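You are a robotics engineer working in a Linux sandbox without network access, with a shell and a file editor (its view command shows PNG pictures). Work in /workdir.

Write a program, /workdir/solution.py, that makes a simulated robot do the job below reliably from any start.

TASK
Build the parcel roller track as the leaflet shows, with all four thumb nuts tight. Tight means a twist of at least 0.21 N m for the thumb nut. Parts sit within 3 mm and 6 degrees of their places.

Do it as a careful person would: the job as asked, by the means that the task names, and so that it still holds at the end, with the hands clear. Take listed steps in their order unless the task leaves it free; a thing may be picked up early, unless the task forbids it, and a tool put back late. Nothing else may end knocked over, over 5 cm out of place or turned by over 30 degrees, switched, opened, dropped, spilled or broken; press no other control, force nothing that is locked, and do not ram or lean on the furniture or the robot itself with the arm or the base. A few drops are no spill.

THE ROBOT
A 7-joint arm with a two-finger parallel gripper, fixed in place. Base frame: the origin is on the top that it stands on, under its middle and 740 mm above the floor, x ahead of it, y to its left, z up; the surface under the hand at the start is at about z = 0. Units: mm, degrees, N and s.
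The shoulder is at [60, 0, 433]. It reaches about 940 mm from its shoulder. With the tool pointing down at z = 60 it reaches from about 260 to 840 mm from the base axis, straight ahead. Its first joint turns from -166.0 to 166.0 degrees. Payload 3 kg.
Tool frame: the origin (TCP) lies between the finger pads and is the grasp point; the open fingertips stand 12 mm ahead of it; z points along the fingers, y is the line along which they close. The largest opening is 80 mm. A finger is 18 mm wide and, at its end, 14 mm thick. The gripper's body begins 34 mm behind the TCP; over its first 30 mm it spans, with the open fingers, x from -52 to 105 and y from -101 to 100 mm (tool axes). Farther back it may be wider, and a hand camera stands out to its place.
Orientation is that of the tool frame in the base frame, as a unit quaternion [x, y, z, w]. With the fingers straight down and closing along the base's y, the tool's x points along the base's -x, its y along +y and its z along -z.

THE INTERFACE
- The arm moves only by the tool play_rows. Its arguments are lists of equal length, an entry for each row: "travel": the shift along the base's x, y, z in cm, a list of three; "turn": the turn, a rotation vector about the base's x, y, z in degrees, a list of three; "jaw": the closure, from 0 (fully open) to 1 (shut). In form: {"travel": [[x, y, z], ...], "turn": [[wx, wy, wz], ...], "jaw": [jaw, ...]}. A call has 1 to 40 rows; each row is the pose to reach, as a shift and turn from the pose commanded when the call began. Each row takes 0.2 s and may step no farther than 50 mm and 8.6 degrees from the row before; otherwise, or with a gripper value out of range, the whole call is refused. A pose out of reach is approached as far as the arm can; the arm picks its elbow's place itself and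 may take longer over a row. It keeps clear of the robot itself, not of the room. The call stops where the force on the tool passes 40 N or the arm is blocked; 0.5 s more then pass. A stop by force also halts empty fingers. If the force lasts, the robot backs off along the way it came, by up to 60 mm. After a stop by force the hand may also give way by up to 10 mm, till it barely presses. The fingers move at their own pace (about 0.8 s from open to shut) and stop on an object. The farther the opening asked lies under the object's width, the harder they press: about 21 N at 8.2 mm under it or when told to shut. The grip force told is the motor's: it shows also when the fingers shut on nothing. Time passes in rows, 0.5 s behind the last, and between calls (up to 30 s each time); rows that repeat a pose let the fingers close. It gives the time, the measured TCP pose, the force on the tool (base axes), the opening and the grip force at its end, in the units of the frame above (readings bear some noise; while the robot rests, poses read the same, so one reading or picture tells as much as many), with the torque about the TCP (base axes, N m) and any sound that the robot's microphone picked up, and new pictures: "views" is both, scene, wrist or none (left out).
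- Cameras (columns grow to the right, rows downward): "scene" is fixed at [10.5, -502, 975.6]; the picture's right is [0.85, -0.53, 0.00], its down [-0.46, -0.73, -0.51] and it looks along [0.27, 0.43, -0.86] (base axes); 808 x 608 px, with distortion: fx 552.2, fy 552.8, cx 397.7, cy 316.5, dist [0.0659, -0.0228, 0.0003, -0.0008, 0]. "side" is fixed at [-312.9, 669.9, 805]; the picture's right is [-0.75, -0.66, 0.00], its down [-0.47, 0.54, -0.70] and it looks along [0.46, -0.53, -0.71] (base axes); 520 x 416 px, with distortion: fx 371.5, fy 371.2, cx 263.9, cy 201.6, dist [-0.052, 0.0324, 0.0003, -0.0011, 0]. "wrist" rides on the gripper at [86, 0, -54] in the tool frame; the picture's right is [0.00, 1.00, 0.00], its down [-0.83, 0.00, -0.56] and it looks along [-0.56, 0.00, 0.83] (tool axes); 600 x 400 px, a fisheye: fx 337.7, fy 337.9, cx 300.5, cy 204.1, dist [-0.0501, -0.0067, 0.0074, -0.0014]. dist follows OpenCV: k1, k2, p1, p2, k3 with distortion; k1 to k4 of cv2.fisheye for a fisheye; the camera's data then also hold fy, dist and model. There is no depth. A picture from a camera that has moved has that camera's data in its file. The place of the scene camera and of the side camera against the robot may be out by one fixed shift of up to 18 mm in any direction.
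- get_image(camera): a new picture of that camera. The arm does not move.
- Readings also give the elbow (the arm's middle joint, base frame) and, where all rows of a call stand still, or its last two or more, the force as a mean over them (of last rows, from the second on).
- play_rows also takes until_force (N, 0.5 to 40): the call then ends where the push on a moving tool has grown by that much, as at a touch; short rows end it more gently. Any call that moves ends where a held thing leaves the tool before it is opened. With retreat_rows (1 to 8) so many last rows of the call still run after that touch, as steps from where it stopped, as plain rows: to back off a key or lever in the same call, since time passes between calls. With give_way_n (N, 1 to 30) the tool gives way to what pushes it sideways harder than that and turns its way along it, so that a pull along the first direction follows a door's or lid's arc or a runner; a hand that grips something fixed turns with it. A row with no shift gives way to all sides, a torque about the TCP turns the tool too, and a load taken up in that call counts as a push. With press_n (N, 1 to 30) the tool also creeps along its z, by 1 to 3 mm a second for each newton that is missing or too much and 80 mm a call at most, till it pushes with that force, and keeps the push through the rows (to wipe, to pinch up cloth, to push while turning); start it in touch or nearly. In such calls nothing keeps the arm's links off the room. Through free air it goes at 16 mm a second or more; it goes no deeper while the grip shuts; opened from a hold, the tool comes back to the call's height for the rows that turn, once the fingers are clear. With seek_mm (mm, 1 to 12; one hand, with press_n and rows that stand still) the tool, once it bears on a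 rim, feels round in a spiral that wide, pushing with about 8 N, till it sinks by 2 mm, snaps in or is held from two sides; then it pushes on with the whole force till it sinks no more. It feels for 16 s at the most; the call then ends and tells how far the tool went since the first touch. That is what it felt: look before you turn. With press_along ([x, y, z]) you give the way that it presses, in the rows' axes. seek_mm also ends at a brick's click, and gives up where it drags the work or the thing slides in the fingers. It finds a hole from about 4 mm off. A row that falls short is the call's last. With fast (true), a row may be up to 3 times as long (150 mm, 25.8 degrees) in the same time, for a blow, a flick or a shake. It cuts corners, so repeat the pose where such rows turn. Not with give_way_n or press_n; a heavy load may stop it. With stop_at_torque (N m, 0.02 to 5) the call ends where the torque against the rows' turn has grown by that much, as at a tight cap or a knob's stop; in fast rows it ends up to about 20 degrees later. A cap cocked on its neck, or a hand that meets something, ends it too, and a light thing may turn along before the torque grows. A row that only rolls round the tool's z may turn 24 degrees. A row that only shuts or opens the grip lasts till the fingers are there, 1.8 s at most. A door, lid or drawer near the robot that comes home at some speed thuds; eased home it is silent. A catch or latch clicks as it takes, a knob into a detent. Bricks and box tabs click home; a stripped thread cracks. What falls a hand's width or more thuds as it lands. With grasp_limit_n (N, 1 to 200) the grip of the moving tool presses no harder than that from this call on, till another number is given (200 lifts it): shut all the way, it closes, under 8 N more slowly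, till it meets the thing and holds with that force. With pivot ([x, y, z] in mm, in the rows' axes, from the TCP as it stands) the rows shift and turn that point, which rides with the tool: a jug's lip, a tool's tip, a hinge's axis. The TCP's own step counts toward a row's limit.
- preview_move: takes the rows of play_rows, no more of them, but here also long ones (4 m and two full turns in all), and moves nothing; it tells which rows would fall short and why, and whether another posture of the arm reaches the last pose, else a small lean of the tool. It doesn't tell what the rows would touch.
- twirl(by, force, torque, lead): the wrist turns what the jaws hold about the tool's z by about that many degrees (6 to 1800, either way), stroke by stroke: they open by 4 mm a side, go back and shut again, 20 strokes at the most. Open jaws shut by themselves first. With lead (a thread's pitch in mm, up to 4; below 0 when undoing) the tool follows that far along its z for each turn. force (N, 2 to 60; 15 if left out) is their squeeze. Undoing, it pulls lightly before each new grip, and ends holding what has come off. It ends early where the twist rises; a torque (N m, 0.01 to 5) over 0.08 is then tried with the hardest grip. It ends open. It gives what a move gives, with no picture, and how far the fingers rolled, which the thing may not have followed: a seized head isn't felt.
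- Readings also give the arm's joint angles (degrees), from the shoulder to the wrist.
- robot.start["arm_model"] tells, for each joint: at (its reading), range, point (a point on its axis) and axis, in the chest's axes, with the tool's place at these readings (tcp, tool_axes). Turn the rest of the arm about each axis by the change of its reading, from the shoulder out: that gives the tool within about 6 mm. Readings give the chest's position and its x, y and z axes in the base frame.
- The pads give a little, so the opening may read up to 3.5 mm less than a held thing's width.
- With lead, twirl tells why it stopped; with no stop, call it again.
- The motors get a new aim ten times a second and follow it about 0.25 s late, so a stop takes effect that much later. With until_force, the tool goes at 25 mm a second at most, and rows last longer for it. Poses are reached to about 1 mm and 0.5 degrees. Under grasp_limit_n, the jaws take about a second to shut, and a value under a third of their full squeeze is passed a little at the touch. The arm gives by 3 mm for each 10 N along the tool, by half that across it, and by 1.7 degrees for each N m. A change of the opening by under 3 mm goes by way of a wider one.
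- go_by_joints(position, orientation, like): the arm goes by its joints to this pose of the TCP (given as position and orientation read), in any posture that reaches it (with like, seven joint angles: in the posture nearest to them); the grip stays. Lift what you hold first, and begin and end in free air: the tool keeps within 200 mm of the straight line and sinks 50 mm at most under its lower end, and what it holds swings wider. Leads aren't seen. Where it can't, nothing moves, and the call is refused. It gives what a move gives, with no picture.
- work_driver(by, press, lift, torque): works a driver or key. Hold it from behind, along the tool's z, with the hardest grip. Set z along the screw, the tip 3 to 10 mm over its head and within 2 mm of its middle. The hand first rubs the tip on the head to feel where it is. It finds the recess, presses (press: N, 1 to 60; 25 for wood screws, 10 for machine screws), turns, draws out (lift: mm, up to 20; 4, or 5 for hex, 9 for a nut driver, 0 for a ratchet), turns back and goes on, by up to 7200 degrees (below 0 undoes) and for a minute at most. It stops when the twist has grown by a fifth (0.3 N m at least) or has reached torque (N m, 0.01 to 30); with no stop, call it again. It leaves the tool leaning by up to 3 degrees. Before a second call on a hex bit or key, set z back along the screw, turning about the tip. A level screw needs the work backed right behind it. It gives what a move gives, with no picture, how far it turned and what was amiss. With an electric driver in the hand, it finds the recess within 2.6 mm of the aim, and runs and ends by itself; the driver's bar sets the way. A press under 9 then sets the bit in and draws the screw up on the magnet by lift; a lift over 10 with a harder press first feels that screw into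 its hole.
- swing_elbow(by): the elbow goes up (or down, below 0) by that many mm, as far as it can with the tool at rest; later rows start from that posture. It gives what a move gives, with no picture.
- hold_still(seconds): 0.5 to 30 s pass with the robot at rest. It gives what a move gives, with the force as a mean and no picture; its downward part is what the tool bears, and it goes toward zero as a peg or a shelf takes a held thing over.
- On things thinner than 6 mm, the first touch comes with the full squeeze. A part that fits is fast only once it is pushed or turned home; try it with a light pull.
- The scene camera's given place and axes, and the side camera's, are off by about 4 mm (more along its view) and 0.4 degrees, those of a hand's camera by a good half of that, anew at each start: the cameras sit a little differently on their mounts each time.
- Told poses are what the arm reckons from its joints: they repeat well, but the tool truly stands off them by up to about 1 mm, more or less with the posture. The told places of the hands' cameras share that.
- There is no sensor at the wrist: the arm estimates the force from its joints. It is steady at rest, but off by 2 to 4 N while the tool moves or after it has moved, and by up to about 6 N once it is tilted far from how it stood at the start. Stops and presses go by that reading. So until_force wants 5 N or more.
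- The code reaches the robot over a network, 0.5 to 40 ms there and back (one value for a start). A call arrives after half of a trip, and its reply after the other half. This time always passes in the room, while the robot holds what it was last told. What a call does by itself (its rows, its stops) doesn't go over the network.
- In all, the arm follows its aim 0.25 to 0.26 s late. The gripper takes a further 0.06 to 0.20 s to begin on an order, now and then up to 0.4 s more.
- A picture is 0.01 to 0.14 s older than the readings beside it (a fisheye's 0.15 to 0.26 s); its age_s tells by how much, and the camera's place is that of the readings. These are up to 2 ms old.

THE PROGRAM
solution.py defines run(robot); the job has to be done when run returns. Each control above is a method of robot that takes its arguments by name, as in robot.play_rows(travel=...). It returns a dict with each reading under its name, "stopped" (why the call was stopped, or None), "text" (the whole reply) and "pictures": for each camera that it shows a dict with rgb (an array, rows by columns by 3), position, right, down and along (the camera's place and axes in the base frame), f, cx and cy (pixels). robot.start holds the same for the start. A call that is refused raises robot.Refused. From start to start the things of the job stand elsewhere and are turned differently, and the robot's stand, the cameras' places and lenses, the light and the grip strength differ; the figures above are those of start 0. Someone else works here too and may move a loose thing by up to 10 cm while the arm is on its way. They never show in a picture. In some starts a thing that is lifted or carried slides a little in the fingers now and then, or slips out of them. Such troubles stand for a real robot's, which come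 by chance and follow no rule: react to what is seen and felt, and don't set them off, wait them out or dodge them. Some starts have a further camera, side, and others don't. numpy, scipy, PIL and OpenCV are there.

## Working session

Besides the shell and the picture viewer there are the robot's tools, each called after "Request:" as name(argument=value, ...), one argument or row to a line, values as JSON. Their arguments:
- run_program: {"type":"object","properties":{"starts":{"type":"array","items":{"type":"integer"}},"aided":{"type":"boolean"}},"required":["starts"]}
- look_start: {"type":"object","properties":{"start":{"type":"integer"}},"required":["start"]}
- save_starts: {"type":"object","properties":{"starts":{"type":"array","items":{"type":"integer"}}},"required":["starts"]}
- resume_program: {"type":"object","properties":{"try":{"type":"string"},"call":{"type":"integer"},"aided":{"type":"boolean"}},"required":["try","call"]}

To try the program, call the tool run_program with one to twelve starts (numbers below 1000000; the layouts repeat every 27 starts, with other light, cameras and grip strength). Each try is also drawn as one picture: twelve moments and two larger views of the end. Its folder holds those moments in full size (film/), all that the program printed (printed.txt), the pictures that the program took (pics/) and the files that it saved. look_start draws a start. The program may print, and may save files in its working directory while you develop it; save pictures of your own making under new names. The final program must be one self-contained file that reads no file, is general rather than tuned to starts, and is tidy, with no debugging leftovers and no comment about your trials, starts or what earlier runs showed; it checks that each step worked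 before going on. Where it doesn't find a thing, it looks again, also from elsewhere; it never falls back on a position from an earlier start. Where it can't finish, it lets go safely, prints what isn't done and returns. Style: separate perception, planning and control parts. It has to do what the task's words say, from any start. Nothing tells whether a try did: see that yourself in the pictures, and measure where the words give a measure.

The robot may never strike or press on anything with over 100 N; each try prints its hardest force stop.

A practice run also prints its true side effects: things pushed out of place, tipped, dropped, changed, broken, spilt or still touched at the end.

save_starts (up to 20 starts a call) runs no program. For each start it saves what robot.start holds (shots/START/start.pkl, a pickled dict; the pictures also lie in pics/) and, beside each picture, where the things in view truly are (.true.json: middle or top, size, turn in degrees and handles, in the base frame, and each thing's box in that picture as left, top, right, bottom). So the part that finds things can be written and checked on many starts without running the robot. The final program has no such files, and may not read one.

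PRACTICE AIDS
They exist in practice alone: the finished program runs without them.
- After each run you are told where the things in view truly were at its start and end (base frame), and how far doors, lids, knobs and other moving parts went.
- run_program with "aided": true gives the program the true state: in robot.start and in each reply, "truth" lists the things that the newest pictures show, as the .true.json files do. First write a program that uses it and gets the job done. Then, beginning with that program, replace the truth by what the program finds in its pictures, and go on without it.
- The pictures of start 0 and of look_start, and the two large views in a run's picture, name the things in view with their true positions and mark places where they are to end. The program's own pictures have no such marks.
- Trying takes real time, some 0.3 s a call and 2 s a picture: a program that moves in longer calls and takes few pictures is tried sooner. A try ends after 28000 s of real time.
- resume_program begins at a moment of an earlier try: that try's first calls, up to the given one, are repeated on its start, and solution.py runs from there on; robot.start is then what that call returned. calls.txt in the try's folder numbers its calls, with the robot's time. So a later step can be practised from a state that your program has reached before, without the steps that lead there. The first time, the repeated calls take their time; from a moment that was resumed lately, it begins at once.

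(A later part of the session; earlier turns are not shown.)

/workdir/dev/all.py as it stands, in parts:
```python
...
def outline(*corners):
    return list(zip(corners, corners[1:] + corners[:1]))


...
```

```bash
cd /workdir/dev; python3 - <<'E'
s=open('src/25_scene.py').read()
s='def outline(*corners):\n    return list(zip(corners, corners[1:] + corners[:1]))\n\n\n'+s.lstrip('\n')
open('src/25_scene.py','w').write(s)
E
tail -5 src/20_models.py | cat -A | tail -4; cat src/30_views.py src/35_charts.py src/40_room.py src/45_parts.py
```

```text
OPEN_FINGERS = Model("fingers", [], None, 0.5, finger_lines(-1) + finger_lines(1))$
FINGER_WHITE = [(9, y, z) for y in (-51.8, 51.8) for z in range(-4, 8, 2)]$
$
$
# ======================================================================================
# Perception: pictures, and fitting a model's edges to them
# ======================================================================================

CAMERA_MOUNT = pose((85.7, 0, -55.5), pitch=-34.24) @ pose(yaw=90)
SMALL_STEPS = twist(0.05 * np.eye(6))


def edge_field(colours):
    """Each pixel's edge strength (0 to 1), as a vector at twice the angle of its gradient."""
    levels = cv2.GaussianBlur(np.log(colours + 12), (0, 0), 0.8)
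    across, down = (cv2.Sobel(levels, cv2.CV_32F, *order, scale=1 / 8) for order in ((1, 0), (0, 1)))
    vectors = np.stack([(across ** 2 - down ** 2).sum(axis=-1), 2 * (across * down).sum(axis=-1)], -1)
    return vectors / ((across ** 2 + down ** 2).sum(axis=-1, keepdims=True) + 0.003)


class View:
    """One picture of the hand camera, with the pose of the tool that took it."""

    def __init__(self, picture, tool, opening):
        self.tool, self.mount = tool, CAMERA_MOUNT
        self.focal = np.array([picture["f"], picture.get("fy", picture["f"])])
        self.centre = np.array([picture["cx"], picture["cy"]])
        self.distortion = np.array(picture["dist"][:4])
        self.image = np.asarray(picture["rgb"], np.float32)[..., :3]
        self.size = np.array(self.image.shape[1::-1])
        self.cover = placed(finger_solids(opening), tool)
        self.fields = {}

    @property
    def eye(self):
        return apply(self.tool, self.mount[:3, 3])

    def from_pose(self, tool):
        """The same camera at another pose of the tool, to tell what it would show there."""
        other = copy.copy(self)
        other.tool, other.cover = tool, placed(finger_solids(80), tool)
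        return other

    def sharpness(self, points):
        """A measure of how near and how steeply the camera looks down on the points."""
        rays = points - self.eye
        return 100 * np.abs(rays[..., 2]) / length(rays) ** 2

    def project(self, points):
        camera = self.tool @ self.mount
        local = (np.asarray(points) - camera[:3, 3]) @ camera[:3, :3]
        off_axis = np.maximum(length(local[..., :2]), 1e-9)
        angle = np.minimum(np.arctan2(off_axis, local[..., 2]), 1.4)
        bent = angle * np.polyval([*self.distortion[::-1], 1.0], angle ** 2)
        return local[..., :2] * (bent / off_axis)[..., None] * self.focal + self.centre

    def shows(self, points, cover=(), border=4):
        """Which points are inside the picture and not hidden by the fingers or by cover."""
        pixels = self.project(points)
        inside = ((pixels > border) & (pixels < self.size - 1 - border)).all(axis=-1)
        inside &= (length(pixels - self.centre) < 335) & (pixels[..., 1] < self.size[1] - 25)
        inside[inside] = ~hidden([*self.cover, *cover], self.eye, points[inside])
        return inside

    def colours(self, pixels):
        grid = np.asarray(pixels, np.float32).reshape(len(pixels), -1, 2)
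        found = cv2.remap(self.image, grid, None, cv2.INTER_LINEAR,
                          borderMode=cv2.BORDER_REPLICATE)
        return found.reshape(*np.shape(pixels)[:-1], 3)

    def layer(self, measure):
        if measure not in self.fields:
            self.fields[measure] = measure(self.image)
        return self.fields[measure]

    def edges(self, blur, tint=None):
        """The picture's edge field; with a tint, the edges of other colours count for less."""
        near = 1.0 if tint is None else cv2.dilate(self.layer(tint), np.ones((5, 5)))[..., None]
        return cv2.GaussianBlur(self.layer(edge_field) * (0.15 + 0.85 * near), (0, 0), blur)


class Trace:
    """Sample points on a model's visible edges in one view, and the contrast across them."""

    STEP = 0.5

    def __init__(self, view, model, where, reach, cover=()):
        self.view, self.reach = view, reach
        eye = apply(inverse(where), view.eye)
        points, directions = model.edges(eye)
        seen = view.shows(apply(where, points), cover)
        self.points, self.directions = points[seen], directions[seen]
        self.pixels = view.project(apply(where, self.points))
        ahead = view.project(apply(where, self.points + 0.1 * self.directions))
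        self.tangents = unit(ahead - self.pixels)
        self.normals = self.tangents[:, ::-1] * (-1, 1)
        self.offsets = np.arange(-reach, reach + 0.01, self.STEP)
        self.contrast, self.strength = self.measure(model.tint)

    def measure(self, tint):
        if not len(self.points):
            return np.zeros((2, 0, len(self.offsets)))
        across = np.arange(-self.reach - 2, self.reach + 2.01, self.STEP)
        line = self.pixels[:, None] + across[:, None] * self.normals[:, None]
        colours = np.mean([self.view.colours(line + slide * self.tangents[:, None])
                           for slide in (-1.2, 0, 1.2)], axis=0)
        contrast = length(colours[:, 6:-2] - colours[:, 2:-6])
        relative = contrast / (length(colours[:, 4:-4]) + 40)
        strength = relative / (relative + 0.12)
        if tint is not None:
            share = tint(colours)
            strength *= 0.15 + 0.85 * np.maximum(share[:, 8:], share[:, :-8])
        return contrast, strength

    def slopes(self, where):
        """How far the points move across their edges for each mm and degree of the pose."""
        moved = self.view.project([apply(where @ step, self.points) for step in SMALL_STEPS])
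        return ((moved - self.pixels) * self.normals).sum(axis=-1).T / 0.05

    def nearest_edges(self):
        """For each point, the offset of the most likely edge in the picture, and its weight."""
        left, middle, right = self.contrast[:, :-2], self.contrast[:, 1:-1], self.contrast[:, 2:]
        merit = np.where((middle >= left) & (middle > right), self.strength[:, 1:-1], 0)
        nearness = np.exp(-(self.offsets[1:-1] / self.reach) ** 2)
        pick = np.arange(len(merit)), (merit * nearness).argmax(axis=1)
        curve = np.minimum(left[pick] - 2 * middle[pick] + right[pick], -1e-6)
        fine = np.clip(0.5 * (left[pick] - right[pick]) / curve, -0.5, 0.5)
        return self.offsets[1:-1][pick[1]] + fine * self.STEP, merit[pick]


@dataclass
class Fit:
    where: np.ndarray
    support: float
    spread: np.ndarray


def robust_step(rows, offsets, weights, prior, drift, scale):
    """A least-squares step that discounts stray edges and is held back by a prior."""
    stiffness = np.diag(1 / np.maximum(prior, 1e-4) ** 2)
    step = np.zeros(len(prior))
    for width in np.array([3, 2, 1.4, 1, 1]) * scale:
        trust = weights / (1 + ((offsets - rows @ step) / width) ** 2) ** 2
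        normal = rows.T @ (rows * trust[:, None]) + stiffness
        step = np.linalg.solve(normal, rows.T @ (trust * offsets) - stiffness @ drift)
    return step, np.sqrt(np.diag(np.linalg.inv(normal)))


def visible_traces(model, where, views, reach, cover):
    traces = [Trace(view, model, where, reach, cover) for view in views]
    return [trace for trace in traces if len(trace.points)]


def edge_support(model, where, views, cover=()):
    """The mean strength of the edges that lie where the model has them."""
    found = [trace.nearest_edges() for trace in visible_traces(model, where, views, 2, cover)]
    if not found:
        return 0.0
    offsets, weights = (np.concatenate(column) for column in zip(*found))
    return float(np.mean(weights * np.exp(-(offsets / 1.3) ** 2)))


def alignment(view, points, directions, poses, blur, tint=None):
    """For each of many poses, how well some points on a model's edges lie on the picture's."""
    def pixels_of(spots, frames):
        return view.project(spots @ frames[..., :3, :3].swapaxes(-1, -2) + frames[..., None, :3, 3])

    pixels = pixels_of(points, poses)
    tangents = unit(pixels_of(points + directions, poses) - pixels)
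    found = cv2.remap(view.edges(blur, tint), np.float32(pixels), None, cv2.INTER_LINEAR)
    return (found[..., 0] * (tangents[..., 1] ** 2 - tangents[..., 0] ** 2)
            - found[..., 1] * 2 * tangents[..., 0] * tangents[..., 1]).sum(axis=1)


def scan(model, where, views, extent, cover=()):
    """The best pose on a grid of shifts and turns; extent gives the range of each of the six."""
    traces = visible_traces(model, where, views, 1, cover)
    if not traces:
        return where
    rows = np.vstack([trace.slopes(where) for trace in traces])
    pixel_range = np.percentile(np.abs(rows), 97, axis=0) * extent
    for stride in (2, 3, 4, 6, 9, 14, 20):
        counts = np.ceil(pixel_range / stride).astype(int)
        if np.prod(2 * counts + 1) < 1500:
            break
    poses = where @ twist(np.array(list(itertools.product(
        *[np.linspace(-size, size, 2 * count + 1) for size, count in zip(extent, counts)]))))
    merit = 0.0
    for trace in traces:
        some = slice(None, None, 1 + len(rows) // 300)
        merit += alignment(trace.view, trace.points[some], trace.directions[some], poses,
                           stride / 2, model.tint)
    return poses[merit.argmax()]


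def fit(model, where, views, prior, cover=(), reaches=(6, 4, 3, 2, 2)):
    """Moves the model onto the pictures' edges; prior tells how unsure each of the six is."""
    prior, drift = np.array(prior, float), np.zeros(6)
    spread = prior
    for reach in reaches:
        traces = visible_traces(model, where, views, reach, cover)
        if not traces:
            return Fit(where, 0.0, prior)
        rows = np.vstack([trace.slopes(where) for trace in traces])
        offsets, weights = (np.concatenate(column)
                            for column in zip(*[trace.nearest_edges() for trace in traces]))
        step, spread = robust_step(rows, offsets, weights, prior, drift, reach / 2.5)
        where, drift = where @ twist(step), drift + step
    return Fit(where, edge_support(model, where, views, cover), spread)


class Calibration:
    """The camera's true mount and its white balance, from the open fingers in its pictures."""

    def __init__(self, views):
        own = [view.from_pose(np.eye(4)) for view in views]
        for view in own:
            view.cover = []
        starts = [pose(CAMERA_MOUNT[:3, 2] * depth) for depth in range(-18, 19, 6)]
        rough = [scan(OPEN_FINGERS, start, own, (7, 8, 6, 0, 0, 0)) for start in starts]
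        found = max((fit(OPEN_FINGERS, where, own, (3, 3, 3, 0.25, 0.25, 0.25)) for where in rough),
                    key=lambda found: found.support)
        if found.support < 0.5:
            raise Trouble("the hand camera does not show the fingers")
        self.mount = inverse(found.where) @ CAMERA_MOUNT
        whites = np.vstack([view.colours(view.project(apply(found.where, FINGER_WHITE)))[:, None]
                            for view in own])[:, 0]
        whites = whites[whites.max(axis=1) <= np.median(whites.max(axis=1))]
        self.gain = np.float32(np.median(whites.mean(axis=1, keepdims=True) / whites, axis=0))

    def correct(self, view):
        view.mount, view.image, view.fields = self.mount, view.image * self.gain, {}
        return view


# ======================================================================================
# Perception: charts of the table, and matching outlines on them
# ======================================================================================

class Chart:
    """A grid of cells on a level plane; its columns run along the origin's x, its rows along y."""

    def __init__(self, origin, half, cell):
        self.origin, self.cell = origin, cell
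        x, y = np.meshgrid(*[np.arange(-size, size + 0.01, cell) for size in half])
        self.points = apply(origin, np.stack([x, y, np.zeros_like(x)], axis=-1))

    def mosaic(self, views, measure, cover=()):
        """The mean of measure(colours) over the views, the near and steep ones counting most.

        It also tells which cells any view shows.
        """
        size = self.points.shape[1::-1]
        total, weights = 0.0, np.zeros(size[::-1], np.float32)
        for view in views:
            coarse = self.points[1::3, 1::3]
            weight = view.shows(coarse, cover) * view.sharpness(coarse) ** 8
            weight = cv2.resize(weight.astype(np.float32), size, interpolation=cv2.INTER_NEAREST)
            weight = cv2.erode(weight, np.ones((3, 3), np.uint8))
            if weight.any():
                values = measure(view.colours(view.project(self.points)))
                total = total + np.atleast_3d(values) * weight[..., None]
                weights += weight
        return total / np.maximum(weights, 1e-20)[..., None], weights > 0

    def matches(self, layers, template, reach, yaws, count=1, spacing=0.0, combine=sum):
        """The best (score, pose) pairs of a template(x, y, yaw), whose kernels take the layers in turn."""
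        cells = int(reach / self.cell) + 1
        x, y = np.meshgrid(*[np.arange(-cells, cells + 1) * self.cell] * 2)
        best, best_yaw = np.full(layers.shape[:2], -np.inf), np.zeros(layers.shape[:2])
        planes = cv2.split(np.float32(layers))
        for yaw in yaws:
            cos, sin = np.cos(np.radians(yaw)), np.sin(np.radians(yaw))
            kernels = template(cos * x + sin * y, cos * y - sin * x, yaw)
            score = combine([cv2.filter2D(plane, -1, np.float32(kernel), borderType=cv2.BORDER_REPLICATE)
                             for plane, kernel in zip(itertools.cycle(planes), kernels)])
            best_yaw[score > best] = yaw
            best = np.maximum(best, score)
        peaks = np.argwhere(best == ndimage.maximum_filter(best, 1 + 2 * int(1 + spacing / self.cell)))
        peaks = sorted(map(tuple, peaks), key=lambda peak: -best[peak])[:count]
        return [(float(best[peak]), pose(self.points[peak], heading(self.origin[:3, 0]) + best_yaw[peak]))
                for peak in peaks]


def mean_over(region):
    return region / max(region.sum(), 1e-9)


def oblong(x, y, half_length, half_width):
    return (np.abs(x) <= half_length) & (np.abs(y) <= half_width)


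def outline_template(half_length, half_width, blur):
    """A rectangle's four sides, to be matched on an edge field."""
    def template(x, y, yaw):
        ends = np.exp(-((np.abs(x) - half_length) / blur) ** 2) * (np.abs(y) < half_width)
        sides = np.exp(-((np.abs(y) - half_width) / blur) ** 2) * (np.abs(x) < half_length)
        kernel = (ends - sides) / (ends + sides).sum()
        return kernel * np.cos(np.radians(2 * yaw)), kernel * np.sin(np.radians(2 * yaw))
    return template


# ======================================================================================
# Perception: the room and the frame
# ======================================================================================

def find_room(views):
    """The table by its outline, and the leaflet that stands at its far side."""
    chart = Chart(pose((300, 0, 0)), (760, 1000), 8)
    edges, _ = chart.mosaic(views, edge_field, OWN_BASE)
    (_, table), = chart.matches(edges, outline_template(*TABLE_HALF, 7), 730, np.arange(-90, 90, 1.5))
    if (table[:3, 3] - SHOULDER) @ table[:3, 0] < 0:
        table = table @ pose(yaw=180)
    table = scan(TABLE, table, views, (12, 12, 0, 0, 0, 1.2), OWN_BASE)
    table = fit(TABLE, table, views, (8, 8, 0, 0, 0, 1), OWN_BASE)
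    stands = table.where @ twist([(x, y, 3, 0, 0, yaw) for x, y, yaw in itertools.product(
        range(110, 270, 7), range(-300, 300, 9), range(-8, 9, 2))])
    points, directions = (column[::5] for column in LEAFLET.edges(SHOULDER))
    merit = sum(alignment(view, points, directions, stands, 2.5) for view in views)
    leaflet = scan(LEAFLET, stands[merit.argmax()], views, (6, 6, 0, 0, 2, 1.5))
    leaflet = fit(LEAFLET, leaflet, views, (5, 5, 2, 0, 2, 1))
    if min(table.support, leaflet.support) < 0.15:
        return None
    return Room(table.where, leaflet.where)


def frame_template(x, y, yaw):
    """The frame from above, to be matched on a blue and a red layer."""
    rails = oblong(x, np.abs(y) - 78, 185, 11)
    blue_bars, red_bar = oblong(np.abs(x + 82.5) - 82.5, y, 13, 62), oblong(x - 165, y, 13, 62)
    around = oblong(x, y, 205, 110) & ~rails & ~blue_bars
    return (mean_over(rails | blue_bars) - mean_over(around), 0.4 * mean_over(red_bar))


def find_frame(room, views, built=()):
    """The frame's fit, anywhere on the table; built are the parts on it, in its axes."""
    chart = Chart(raised(room.table, 22), TABLE_HALF, 5)
    layers, _ = chart.mosaic(views, lambda colours: np.dstack([blue(colours), red(colours)]),
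                             room.cover)
    places = [shifted(where, (0, 0, -where[2, 3])) for _, where in chart.matches(
        layers, frame_template, 235, range(0, 360, 3), 4 if built else 1)]
    return max((measure_frame(where, best_views(views, where, 4, room.cover), 12 if built else 6,
                              room.cover, built) for where in places), key=lambda found: found.support)


def measure_frame(where, views, doubt, cover, built=()):
    """The frame's fit on the table, near a pose that is known to within about doubt."""
    def hiding(frame):
        return cover + placed(solids_of(built), frame)

    where = scan(FRAME, where, views, (doubt, doubt, 0, 0, 0, doubt / 3), hiding(where))
    return fit(FRAME, where, views, (2, 2, 0, 0, 0, 0.7), hiding(where), (4, 3, 2, 2))


def find_bare_table(room, views):
    """Points of the table that are a finger's length away from the wooden racks and from its rim."""
    chart = Chart(raised(room.table, 4), TABLE_HALF, 8)
    warmth, seen = chart.mosaic(views, lambda colours: excess_of(colours, (1, 0, -1)), room.cover)
    plain = seen & (warmth[..., 0] < np.median(warmth[seen]) + 0.17)
    room_around = ndimage.distance_transform_edt(np.pad(plain, 1))[1:-1, 1:-1] * chart.cell
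    return chart.points[room_around > 40] * (1, 1, 0)


def best_views(views, where, count, cover=()):
    """The views that show a place best."""
    points = apply(where, [(-8, 0, 0), (8, 0, 0), (0, -8, 0), (0, 8, 0), (0, 0, 8)]) + (0, 0, 3)
    merits = np.array([(view.shows(points, cover) * view.sharpness(points)).mean() for view in views])
    return [views[index] for index in np.argsort(-merits)[:count] if merits[index] > 0.35 * merits.max()]


# ======================================================================================
# Perception: the loose parts
# ======================================================================================

def part_template(stance):
    """A part from above against each side of its surroundings."""
    def round_template(x, y, yaw):
        radius, sector = np.hypot(x, y), np.round(np.arctan2(y, x) / np.pi * 3) % 6
        body = mean_over((radius > 5) & (radius < stance.outline[0]))
        around = np.abs(radius - stance.outline[0] - 6) < 3.5
        return [1.3 * body - mean_over(around & (sector == index)) - 0.3 * mean_over(radius < 3.5)
                for index in range(6)]

    def oblong_template(x, y, yaw):
        half_length, half_width = stance.outline
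        ends = oblong(np.abs(x) - half_length - 7, y, 5, half_width)
        return [mean_over(oblong(x - end * half_length / 2, y, half_length / 2, half_width))
                - 0.85 * mean_over(oblong(x - end * half_length / 2, y - side * (half_width + 6), half_length / 2, 4))
                - 0.15 * mean_over(ends) for end in (-1, 1) for side in (-1, 1)]

    return round_template if stance.is_round else oblong_template


def weakest(scores):
    return 0.85 * np.min(scores, axis=0) + 0.15 * np.mean(scores, axis=0)


def guesses(kind, stance, area, half, views, cover):
    """The places in an area that look most like a part from above, the likeliest first."""
    reach = np.hypot(*stance.outline) + 14
    chart = Chart(raised(area, np.mean(stance.heights) + kind.half[2] / 2), half, np.clip(reach / 35, 1.5, 3.5))
    layer, seen = chart.mosaic(views, kind.look, cover)
    if not seen.any():
        return []
    layer = layer[tuple(ndimage.distance_transform_edt(~seen, return_distances=False, return_indices=True))]
    yaws = [0] if stance.is_round else np.arange(0, 180, min(400 / reach, 22.5))
    matches = chart.matches(layer, part_template(stance), reach, yaws, 150, 12, weakest)
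    turns = (0, 90) if kind.is_ring and not stance.is_round else (0,)
    return [raised(where, -kind.half[2] / 2) @ pose(yaw=turn) @ stance.turn
            for score, where in matches if score > 0.12 for turn in turns]


def overlaps(part, solids):
    points = apply(part.where, part.model.skin)
    return np.mean(np.min([solid.distance(points) for solid in solids], axis=0) < 3) > 0.3


def leeway(stance, shift, rise, sway):
    """The range of a part's six shifts and turns, if its outline is known to within shift."""
    turn = 0 if stance.is_round else np.degrees(shift / max(stance.outline[0] - 12, 18))
    to_part = np.abs(stance.turn[:3, :3].T)
    return np.r_[to_part @ (shift, shift, rise), to_part @ (*np.multiply(stance.sway, sway), turn)]


def likeness(part, views, cover):
    """How much a part's skin has the look of its kind."""
    points, shares = apply(part.where, part.model.skin), [0.0]
    for view in views:
        columns, rows = np.int32(view.project(points[view.shows(points, cover)]) + 0.5).T
        shares.extend(view.layer(part.model.look)[rows, columns])
    return float(np.mean(shares))


def examine(part, views, cover, rise):
    """The part as the views show it, near a rough pose whose height may be off by rise."""
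    kind, stance = part.model, part.stance

    def improved(best, start, extent):
        found = fit(kind, scan(kind, start, views, extent, cover), views,
                    np.minimum(leeway(stance, 5, rise / 2, 1), 5), cover)
        is_better = found.support > best.support and found.where[2, 3] > stance.heights[0] - 4
        return found if is_better else best

    best = improved(Fit(part.where, 0.0, None), part.where, leeway(stance, 7, rise, max(stance.sway) > 8))
    if kind.is_bar:
        best = improved(best, best.where, (45, 0, 0, 0, 0, 0))
    else:
        best = improved(best, part.where, leeway(stance, 12, 0, 0) * (1 if kind.is_ring else (2, 0.7, 1, 1, 1, 0.6)))
    best = improved(best, best.where, leeway(stance, 2.5, rise / 2, 0.7))
    part = Part(kind, best.where, stance)
    part.support = best.support * (likeness(part, views, cover) > 0.3)
    return part


def views_of(part, views, cover):
    """The views that show a part's ends best."""
    chosen = [view for end in part.model.ends for view in best_views(
        views, part.where @ pose(end), 3 if part.model.is_ring else 2, cover)]
    return [view for view in views if view in chosen]


def distinct(parts):
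    """The parts, best first, without those that lie where a better one does."""
    kept = []
    for part in sorted(parts, key=lambda part: -part.support):
        if not any(overlaps(part, other.solids) for other in kept):
            kept.append(part)
    return kept


def find_parts(kind, count, area, half, views, cover, known):
    """Up to count parts of a kind in an area of the table, other than the known solids."""
    found, sure = [], []
    for stance in kind.stances:
        tries = count - len(sure) + 5
        for where in guesses(kind, stance, area, half, views, cover):
            part = Part(kind, where, stance)
            if overlaps(part, known + solids_of(sure)):
                continue
            part = examine(part, views_of(part, views, cover), cover, np.ptp(stance.heights) / 2)
            if part.support > 0.8 * kind.sure and not overlaps(part, known):
                found = distinct(found + [part])
            sure, tries = [part for part in found if part.support > kind.sure], tries - 1
            if len(sure) == count:
                return sure
            if tries == 0:
                break
    return found[:count]


def fit_held(load, view):
    """The pose in the tool's axes of a part that may have shifted or swung between the fingers."""
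    kind, expected = load.model, view.tool @ load.where
    lengthwise, roll = (0 if kind.is_bar else 1), (0 if kind.is_roller else 0.3)
    prior = (lengthwise, 0.3, 1, roll, 1, 0 if kind.is_ring else 0.3)
    near = fit(kind, expected, [view], prior)
    far = fit(kind, scan(kind, expected, [view], (7 * lengthwise, 0, 7, 0, 14, 0)), [view], prior)
    found = far if far.support > near.support + 0.04 else near
    return Part(kind, inverse(view.tool) @ found.where, support=found.support)


def fit_seated(kind, seat, views, cover):
    """A part that should be at its seat, but may have stuck above it."""
    height = 14 if kind.is_ring else 5
    prior = (1, 1, 2, 0, 0, 0) if kind.is_ring else (1, 1, 2, 0 if kind.is_roller else 2, 1.5, 0.5)
    near = fit(kind, seat, views, prior, cover)
    extent = (0, 0, height, 0, 0 if kind.is_ring else np.degrees(height / kind.half[0]), 0)
    far = fit(kind, scan(kind, raised(seat, height), views, extent, cover), views, prior, cover)
    found = far if far.support > near.support + 0.02 else near
    part = Part(kind, found.where, kind.stances[0])
    part.support = found.support * (likeness(part, views, cover) > (0.3 if kind.tint else -np.inf))
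    return part
```

```bash
cd /workdir/dev; cat src/50_kinematics.py src/55_paths.py src/58_lookouts.py
```

```text
# ======================================================================================
# Planning: the arm's postures and paths
# ======================================================================================

SHOULDER = np.array([60.0, 0.0, 433.0])
LINKS = ((0, 0, 0), (0, 0, -90), (0, 316, 90), (82.5, 0, 90), (-82.5, 384, -90), (0, 0, 90),
         (88, 0, 90))
JOINT_SIGN = np.array([1, 1, 1, -1, 1, -1, 1])
JOINT_ZERO = np.array([0, 0, 0, 0, 0, 180, 0])
JOINT_RANGE = np.array([[-164, 164], [-99, 99], [-164, 164], [6, 174], [-164, 164], [-33, 179],
                        [-209, 119]])
WRIST_TO_TOOL = pose((0, 0, 207), yaw=180)


def sphere_row(start, end, radius, count):
    return np.c_[np.linspace(start, end, count), np.full(count, radius)]


LINK_SPHERES = (
    (2, sphere_row((0, 0, -200), (0, 0, -70), 64, 3)),
    (3, sphere_row((0, 0, -55), (0, 0, 55), 64, 3)),
    (4, sphere_row((0, 0, -300), (0, 0, -220), 62, 2)),
    (4, sphere_row((0, 65, -170), (0, 85, -60), 38, 3)),
    (4, sphere_row((0, 75, 0), (0, 0, 0), 55, 2)),
    (6, sphere_row((0, 0, -35), (0, 0, 70), 50, 4)),
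    (6, sphere_row((20, 35, 84), (45, 45, 84), 28, 2)),
)
HAND_SPHERES = np.vstack([
    sphere_row((0, -82, -53), (0, 82, -53), 22, 9),
    sphere_row((0, -76, -78), (0, 76, -78), 30, 5),
    [(90, 0, -60, 22), (60, 0, -80, 14), (-40, 0, -56, 18), (-40, 0, -76, 18)],
])
OWN_BASE = [
    Box.spanning((-200, 152), (-130, 178), (66, 102)),
    Rod.upright(105, (0, 66)),
    Rod.upright(78, (100, 300), SHOULDER[:2]),
    Rod.upright(66, (300, 433), SHOULDER[:2]),
    Box.spanning((-95, 60), (-95, 95), (100, 225)),
    Rod.upright(45, (100, 1500), (-155, 130)),
]


def link_frames(joints):
    """The frames of the seven links and the tool, for postures along the first axis."""
    angles = np.radians(np.atleast_2d(joints) * JOINT_SIGN + JOINT_ZERO)
    frame, frames = pose(SHOULDER), []
    for (offset, rise, tilt), angle in zip(LINKS, angles.T):
        turn = np.tile(pose((0, 0, rise)), (len(angle), 1, 1))
        turn[:, 0, 0] = turn[:, 1, 1] = np.cos(angle)
        turn[:, 1, 0], turn[:, 0, 1] = np.sin(angle), -np.sin(angle)
        frame = frame @ pose((offset, 0, 0), roll=tilt) @ turn
        frames.append(frame)
    return frames + [frame @ WRIST_TO_TOOL]


def postures(tool, margin=3.0):
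    """The joint angles that reach a tool pose, sampled along the arm's free self-motion."""
    def dot(first, second):
        return (first * second).sum(axis=-1)

    last = tool @ inverse(WRIST_TO_TOOL)
    q7 = np.radians(np.arange(JOINT_RANGE[6, 0], JOINT_RANGE[6, 1], 1.5))
    q7, branch = np.tile(q7, 2), np.repeat([-1, 1], len(q7))
    x6 = np.outer(np.cos(q7), last[:3, 0]) - np.outer(np.sin(q7), last[:3, 1])
    y6 = np.tile(-last[:3, 2], (len(q7), 1))
    z6 = np.cross(x6, y6)
    reach = last[:3, 3] - LINKS[6][0] * x6 - SHOULDER
    upper, fore, offset = LINKS[2][1], LINKS[4][1], LINKS[3][0]
    bones = np.hypot([upper, fore], offset)
    with np.errstate(invalid="ignore"):
        bend = np.arccos((dot(reach, reach) - bones @ bones) / (2 * bones.prod()))
        q4 = -bend - np.arctan2(offset, [upper, fore]).sum()
        along = fore - offset * np.sin(q4) + upper * np.cos(q4)
        q6 = (np.arctan2(dot(reach, x6), dot(reach, y6))
              + branch * np.arccos(along / np.hypot(dot(reach, x6), dot(reach, y6))))
        z5 = np.sin(q6)[:, None] * x6 + np.cos(q6)[:, None] * y6
        x5 = np.cos(q6)[:, None] * x6 - np.sin(q6)[:, None] * y6
        x4 = -unit(reach - along[:, None] * z5)
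        z4 = np.cross(x4, z5)
        q5 = np.arctan2(-dot(x5, z4), dot(x5, x4))
        z3 = np.sin(q4)[:, None] * x4 + np.cos(q4)[:, None] * z5
        x3 = np.cos(q4)[:, None] * x4 - np.sin(q4)[:, None] * z5
        found = []
        for side in (1, -1):
            q1 = np.arctan2(side * z3[:, 1], side * z3[:, 0])
            z2 = np.c_[-np.sin(q1), np.cos(q1), np.zeros(len(q1))]
            q3 = np.arctan2(dot(x3, z2), dot(x3, np.cross(z2, z3)))
            found.append(np.c_[q1, side * np.arccos(z3[:, 2]), q3, q4, q5, q6, q7])
        joints = (np.degrees(np.vstack(found)) - JOINT_ZERO) * JOINT_SIGN
        middle = JOINT_RANGE.mean(axis=1)
        joints = middle + wrapped(joints - middle)
        return joints[limit_room(joints) >= margin]


def limit_room(joints):
    """How far the postures are from their nearest joint limit."""
    return np.minimum(joints - JOINT_RANGE[:, 0], JOINT_RANGE[:, 1] - joints).min(axis=-1)


def carried(frames, spheres):
    return np.einsum("nij,sj->nsi", frames[:, :3, :3], spheres[:, :3]) + frames[:, None, :3, 3]


def arm_spheres(frames, hand=HAND_SPHERES):
    """Centres and radii of spheres that cover the arm from the upper arm to the hand."""
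    groups = LINK_SPHERES + ((7, hand),)
    return (np.concatenate([carried(frames[link], spheres) for link, spheres in groups], axis=1),
            np.concatenate([spheres[:, 3] for _, spheres in groups]))


def own_gap(frames, hand=HAND_SPHERES):
    """How far the wrist and the hand stay from the robot's base, shoulder and upper arm."""
    centres, radii = arm_spheres(frames, hand)
    trunk = np.vstack([sphere_row((0, 0, -60), (0, 0, 60), 64, 3), [(0, -110, 0, 62)]])
    outer, outer_radii = centres[:, 11:], radii[11:]
    between = length(outer[:, :, None] - carried(frames[1], trunk)[:, None])
    return np.minimum((between - outer_radii[:, None] - trunk[:, 3]).min(axis=(1, 2)),
                      gap(OWN_BASE, outer, outer_radii))


OWN_BERTH = 28.0  # go_by_joints wants about this much room between the hand and the robot
FINGER_SPHERES = np.array([(x, y, z, 3.0) for x in (-6, 0, 6) for y, z in (
    (3, 9), (11, 6), (11.3, 0), (12, -6), (17.5, -12), (23, -19), (25, -27))])


def hand_spheres(opening, load=None):
    """Spheres on the hand, its fingers and a load (a part in the tool's axes)."""
    finger = FINGER_SPHERES + (0, opening / 2, 0, 0)
    spheres = [HAND_SPHERES, finger, finger * (1, -1, 1, 1)]
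    if load is not None:
        girth = max(load.model.half[1:])
        reach = max(load.model.half[0] - girth, 0)
        ends = apply(load.where, [(-reach, 0, 0), (reach, 0, 0)])
        spheres.append(sphere_row(*ends, girth, 1 + int(reach / 12)))
    return np.vstack(spheres)


def arm_gap(frames, solids):
    """How far the links from the upper arm to the wrist stay from the solids."""
    return gap(solids, *arm_spheres(frames, HAND_SPHERES[:0]))


def shortfall(value, wanted):
    return np.maximum(wanted - value, 0)


def strain(joints):
    """A cost for postures near joint limits, stretched out, or with elbow or wrist swung aside."""
    return (np.abs(joints[:, 2]) / 30 + np.abs(joints[:, 4]) / 60 + shortfall(joints[:, 1], -20) / 20
            + shortfall(limit_room(joints), 15) / 3 + shortfall(joints[:, 3], 60) / 10)


def posture_costs(joints, hand, solids, berth):
    frames = link_frames(joints)
    own, room = own_gap(frames, hand), arm_gap(frames, solids)
    costs = strain(joints) + shortfall(own, 25) / 5 + shortfall(room, 40) / 8
    return np.where((own > berth) & (room > 12), costs, np.inf)


def crowding(tools, opening, solids):
    """A cost for the hand's nearness to the solids at some tool poses; infinite if it touches."""
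    tools, hand = np.asarray(tools), hand_spheres(opening)
    centres = carried(tools, hand)
    gaps = np.array([(solid.distance(centres) - hand[:, 3]).min() for solid in solids
                     if solid.distance(tools[-1, :3, 3]) < 220])
    return shortfall(gaps, 6).sum() / 2 if (gaps > -1).all() else np.inf


def best_stance(tools, hand, solids):
    """The cost and the first posture of the easiest way to pass through nearby tool poses."""
    costs = following = None
    for tool in tools[::-1]:
        joints = postures(tool)[::2]
        if not len(joints):
            return np.inf, None
        onward = 0.0
        if following is not None:
            jumps = np.abs(joints[:, None] - following).max(axis=-1)
            onward = (costs[jumps.argmin(axis=1)]
                      + np.where(jumps.min(axis=1) < 30, jumps.min(axis=1) / 15, np.inf))
        berth = OWN_BERTH if tool is tools[0] else 3
        costs, following = posture_costs(joints, hand, solids, berth) + onward, joints
        if np.isinf(costs).all():
            return np.inf, None
    return costs.min() / len(tools), following[costs.argmin()]


def clearances(joints, hand, solids):
    frames = link_frames(joints)
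    return gap(solids, *arm_spheres(frames, hand)), own_gap(frames, hand)


def leg_is_free(start, end, hand, solids):
    """Whether a straight move of the joints keeps clear of the solids and of the robot itself."""
    count = 3 + int(np.abs(end - start)[:4].max() / 2 + np.abs(end - start)[4:].max() / 6)
    return all(gaps.min() > min(OWN_BERTH, gaps[0], gaps[-1]) - 2
               for gaps in clearances(np.linspace(start, end, count), hand, solids))


HIGH_BENDS = ((-20, 0, 157, 0, 44), (-3, 0, 139, 0, 44), (-13, 0, 138, 0, 55))


def detours(start, goal):
    """Postures that may serve as way points: over both ends, and high up between them."""
    found, bearings = [], []
    for joints in (start, goal):
        tool = link_frames(joints)[-1][0]
        outward = (tool[:3, 3] - SHOULDER) * (1, 1, 0)
        bearings.append(heading(outward))
        inward = unit(outward) * np.clip(400 - length(outward), -130, 130)
        for shift in ((0, 0, 90), inward * 0.5 + (0, 0, 30), inward + (0, 0, 110)):
            options = postures(shifted(tool, shift), 8)
            if len(options):
                found.append(options[length(options - joints).argmin()])
    for bearing, share in itertools.product((*bearings, np.mean(bearings)), (0, 0.5, 1)):
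        roll = np.clip(start[6] + share * (goal[6] - start[6]), *(JOINT_RANGE[6] + (10, -10)))
        found += [np.array([bearing, *bends, roll]) for bends in HIGH_BENDS]
    for near, far in ((start, goal), (goal, start)):
        for share in (0.33, 0.66):
            found.append(np.array([near[0], -5, near[2] / 2, 150, near[4] * share, 15,
                                   np.clip(near[6] * share + far[6] * (1 - share), -195, 105)]))
    return found


def plan_route(start, goal, hand, solids, barred=()):
    """The shortest free chain of postures to the goal, as (from, to) legs, none of them barred."""
    nodes = [start, goal] + detours(start, goal)
    room, own = clearances(np.array(nodes), hand, solids)
    usable = [1] + [index for index in range(2, len(nodes)) if min(room[index], own[index]) > OWN_BERTH]
    weights = np.array([1.5, 1.5, 1, 1, 0.5, 0.5, 0.3])
    queue, reached = [(0.0, 0.0, (0,))], set()
    while queue:
        _, spent, chain = heapq.heappop(queue)
        last = chain[-1]
        if last in reached or (last and (
                any(np.allclose(leg, (nodes[chain[-2]], nodes[last]), atol=8) for leg in barred)
                or not leg_is_free(nodes[chain[-2]], nodes[last], hand, solids))):
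            continue
        if last == 1:
            return [(nodes[first], nodes[second]) for first, second in zip(chain, chain[1:])]
        reached.add(last)
        for index in set(usable) - reached:
            cost = spent + 15 + length((nodes[index] - nodes[last]) * weights)
            heapq.heappush(queue, (cost + length((goal - nodes[index]) * weights), cost,
                                   chain + (index,)))
    raise Trouble("there is no free way for the arm")


# ======================================================================================
# Planning: where to look from
# ======================================================================================

def lookout(bearing, radius, height, pitch):
    return pose(SHOULDER * (1, 1, 0), bearing) @ pose((radius, 0, height), pitch=pitch) @ DOWN


def first_lookouts(offset=0.0):
    """High poses near the robot, which are safe before anything is known of the room."""
    return [lookout(bearing + offset, 380, 330, 15) for bearing in (90, 45, 0, -45, -90)]


def plan_survey(room, camera, views, count):
    """Postures for further pictures, which show best what the views have shown least."""
    cells = Chart(room.table, TABLE_HALF, 40).points.reshape(-1, 3)

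    def merit(view):
        return view.shows(cells, room.cover) * (view.sharpness(cells) / 0.27) ** 4

    seen = sum(merit(view) for view in views)
    tools = [lookout(*place) for place in itertools.product(
        range(-120, 121, 15), range(340, 741, 80), (240,), (10, 32))]
    tools = [tool for tool in tools if all(apart(tool, view.tool) > 20 for view in views)]
    merits = np.array([merit(camera.from_pose(tool)) for tool in tools])
    chosen, hand = [], hand_spheres(80)
    while len(chosen) < count and merits.any():
        best = np.log((seen + merits + 0.08) / (seen + 0.08)).sum(axis=1).argmax()
        if gap(room.furniture, carried(tools[best][None], hand), hand[:, 3])[0] > 30:
            effort, joints = best_stance([tools[best]], hand, room.furniture)
            if effort < 4:
                chosen.append(joints)
                seen = seen + merits[best]
        merits[best] = 0
    return sorted(chosen, key=lambda joints: joints[0])


def plan_look(scene, target, distance, hand, yaws=range(0, 360, 30), other_eye=None):
    """An easy posture from which the camera sees a point; it keeps away from another camera place."""
    bearing, airspace, options = heading(target - SHOULDER), scene.airspace(), []
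    for lean, yaw, stretch in itertools.product((0, -15, 15, -30, 30, -45), yaws, (1, 1.25, 1.6)):
        aim = apply(CAMERA_MOUNT, np.array([0, -0.2, 0.98]) * distance * stretch)
        tool = pose(target, bearing, lean) @ pose(yaw=yaw - bearing) @ DOWN @ pose(-aim)
        eye = apply(tool, CAMERA_MOUNT[:3, 3])
        sight = unit(eye - target)
        cost = 6 * (stretch - 1) + shortfall(sight[2], 0.92) * 12 + abs(lean) / 30
        if other_eye is not None:
            cost += shortfall(length(sight - unit(other_eye - target)), 0.5) * 8
        options.append((cost, tool, eye))
    best = np.inf, None
    for cost, tool, eye in sorted(options, key=lambda option: option[0]):
        if cost + 0.7 >= best[0]:
            break
        if (gap(airspace, carried(tool[None], hand), hand[:, 3])[0] > 14
                and not hidden(scene.room.cover, eye, target[None])[0]):
            effort, joints = best_stance([tool], hand, airspace)
            best = min(best, (cost + effort, joints), key=lambda option: option[0])
    return best


def plan_frame_looks(scene, hand):
    """Postures that show the whole frame, if possible from its two long sides."""
    middle, yaw = apply(scene.frame, (0, 0, 30)), heading(scene.frame[:3, 0])
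    looks = [plan_look(scene, middle, 235, hand, yaw + side + np.array([0, -20, 20]))
             for side in (90, -90)]
    return [joints for _, joints in looks if joints is not None]
```

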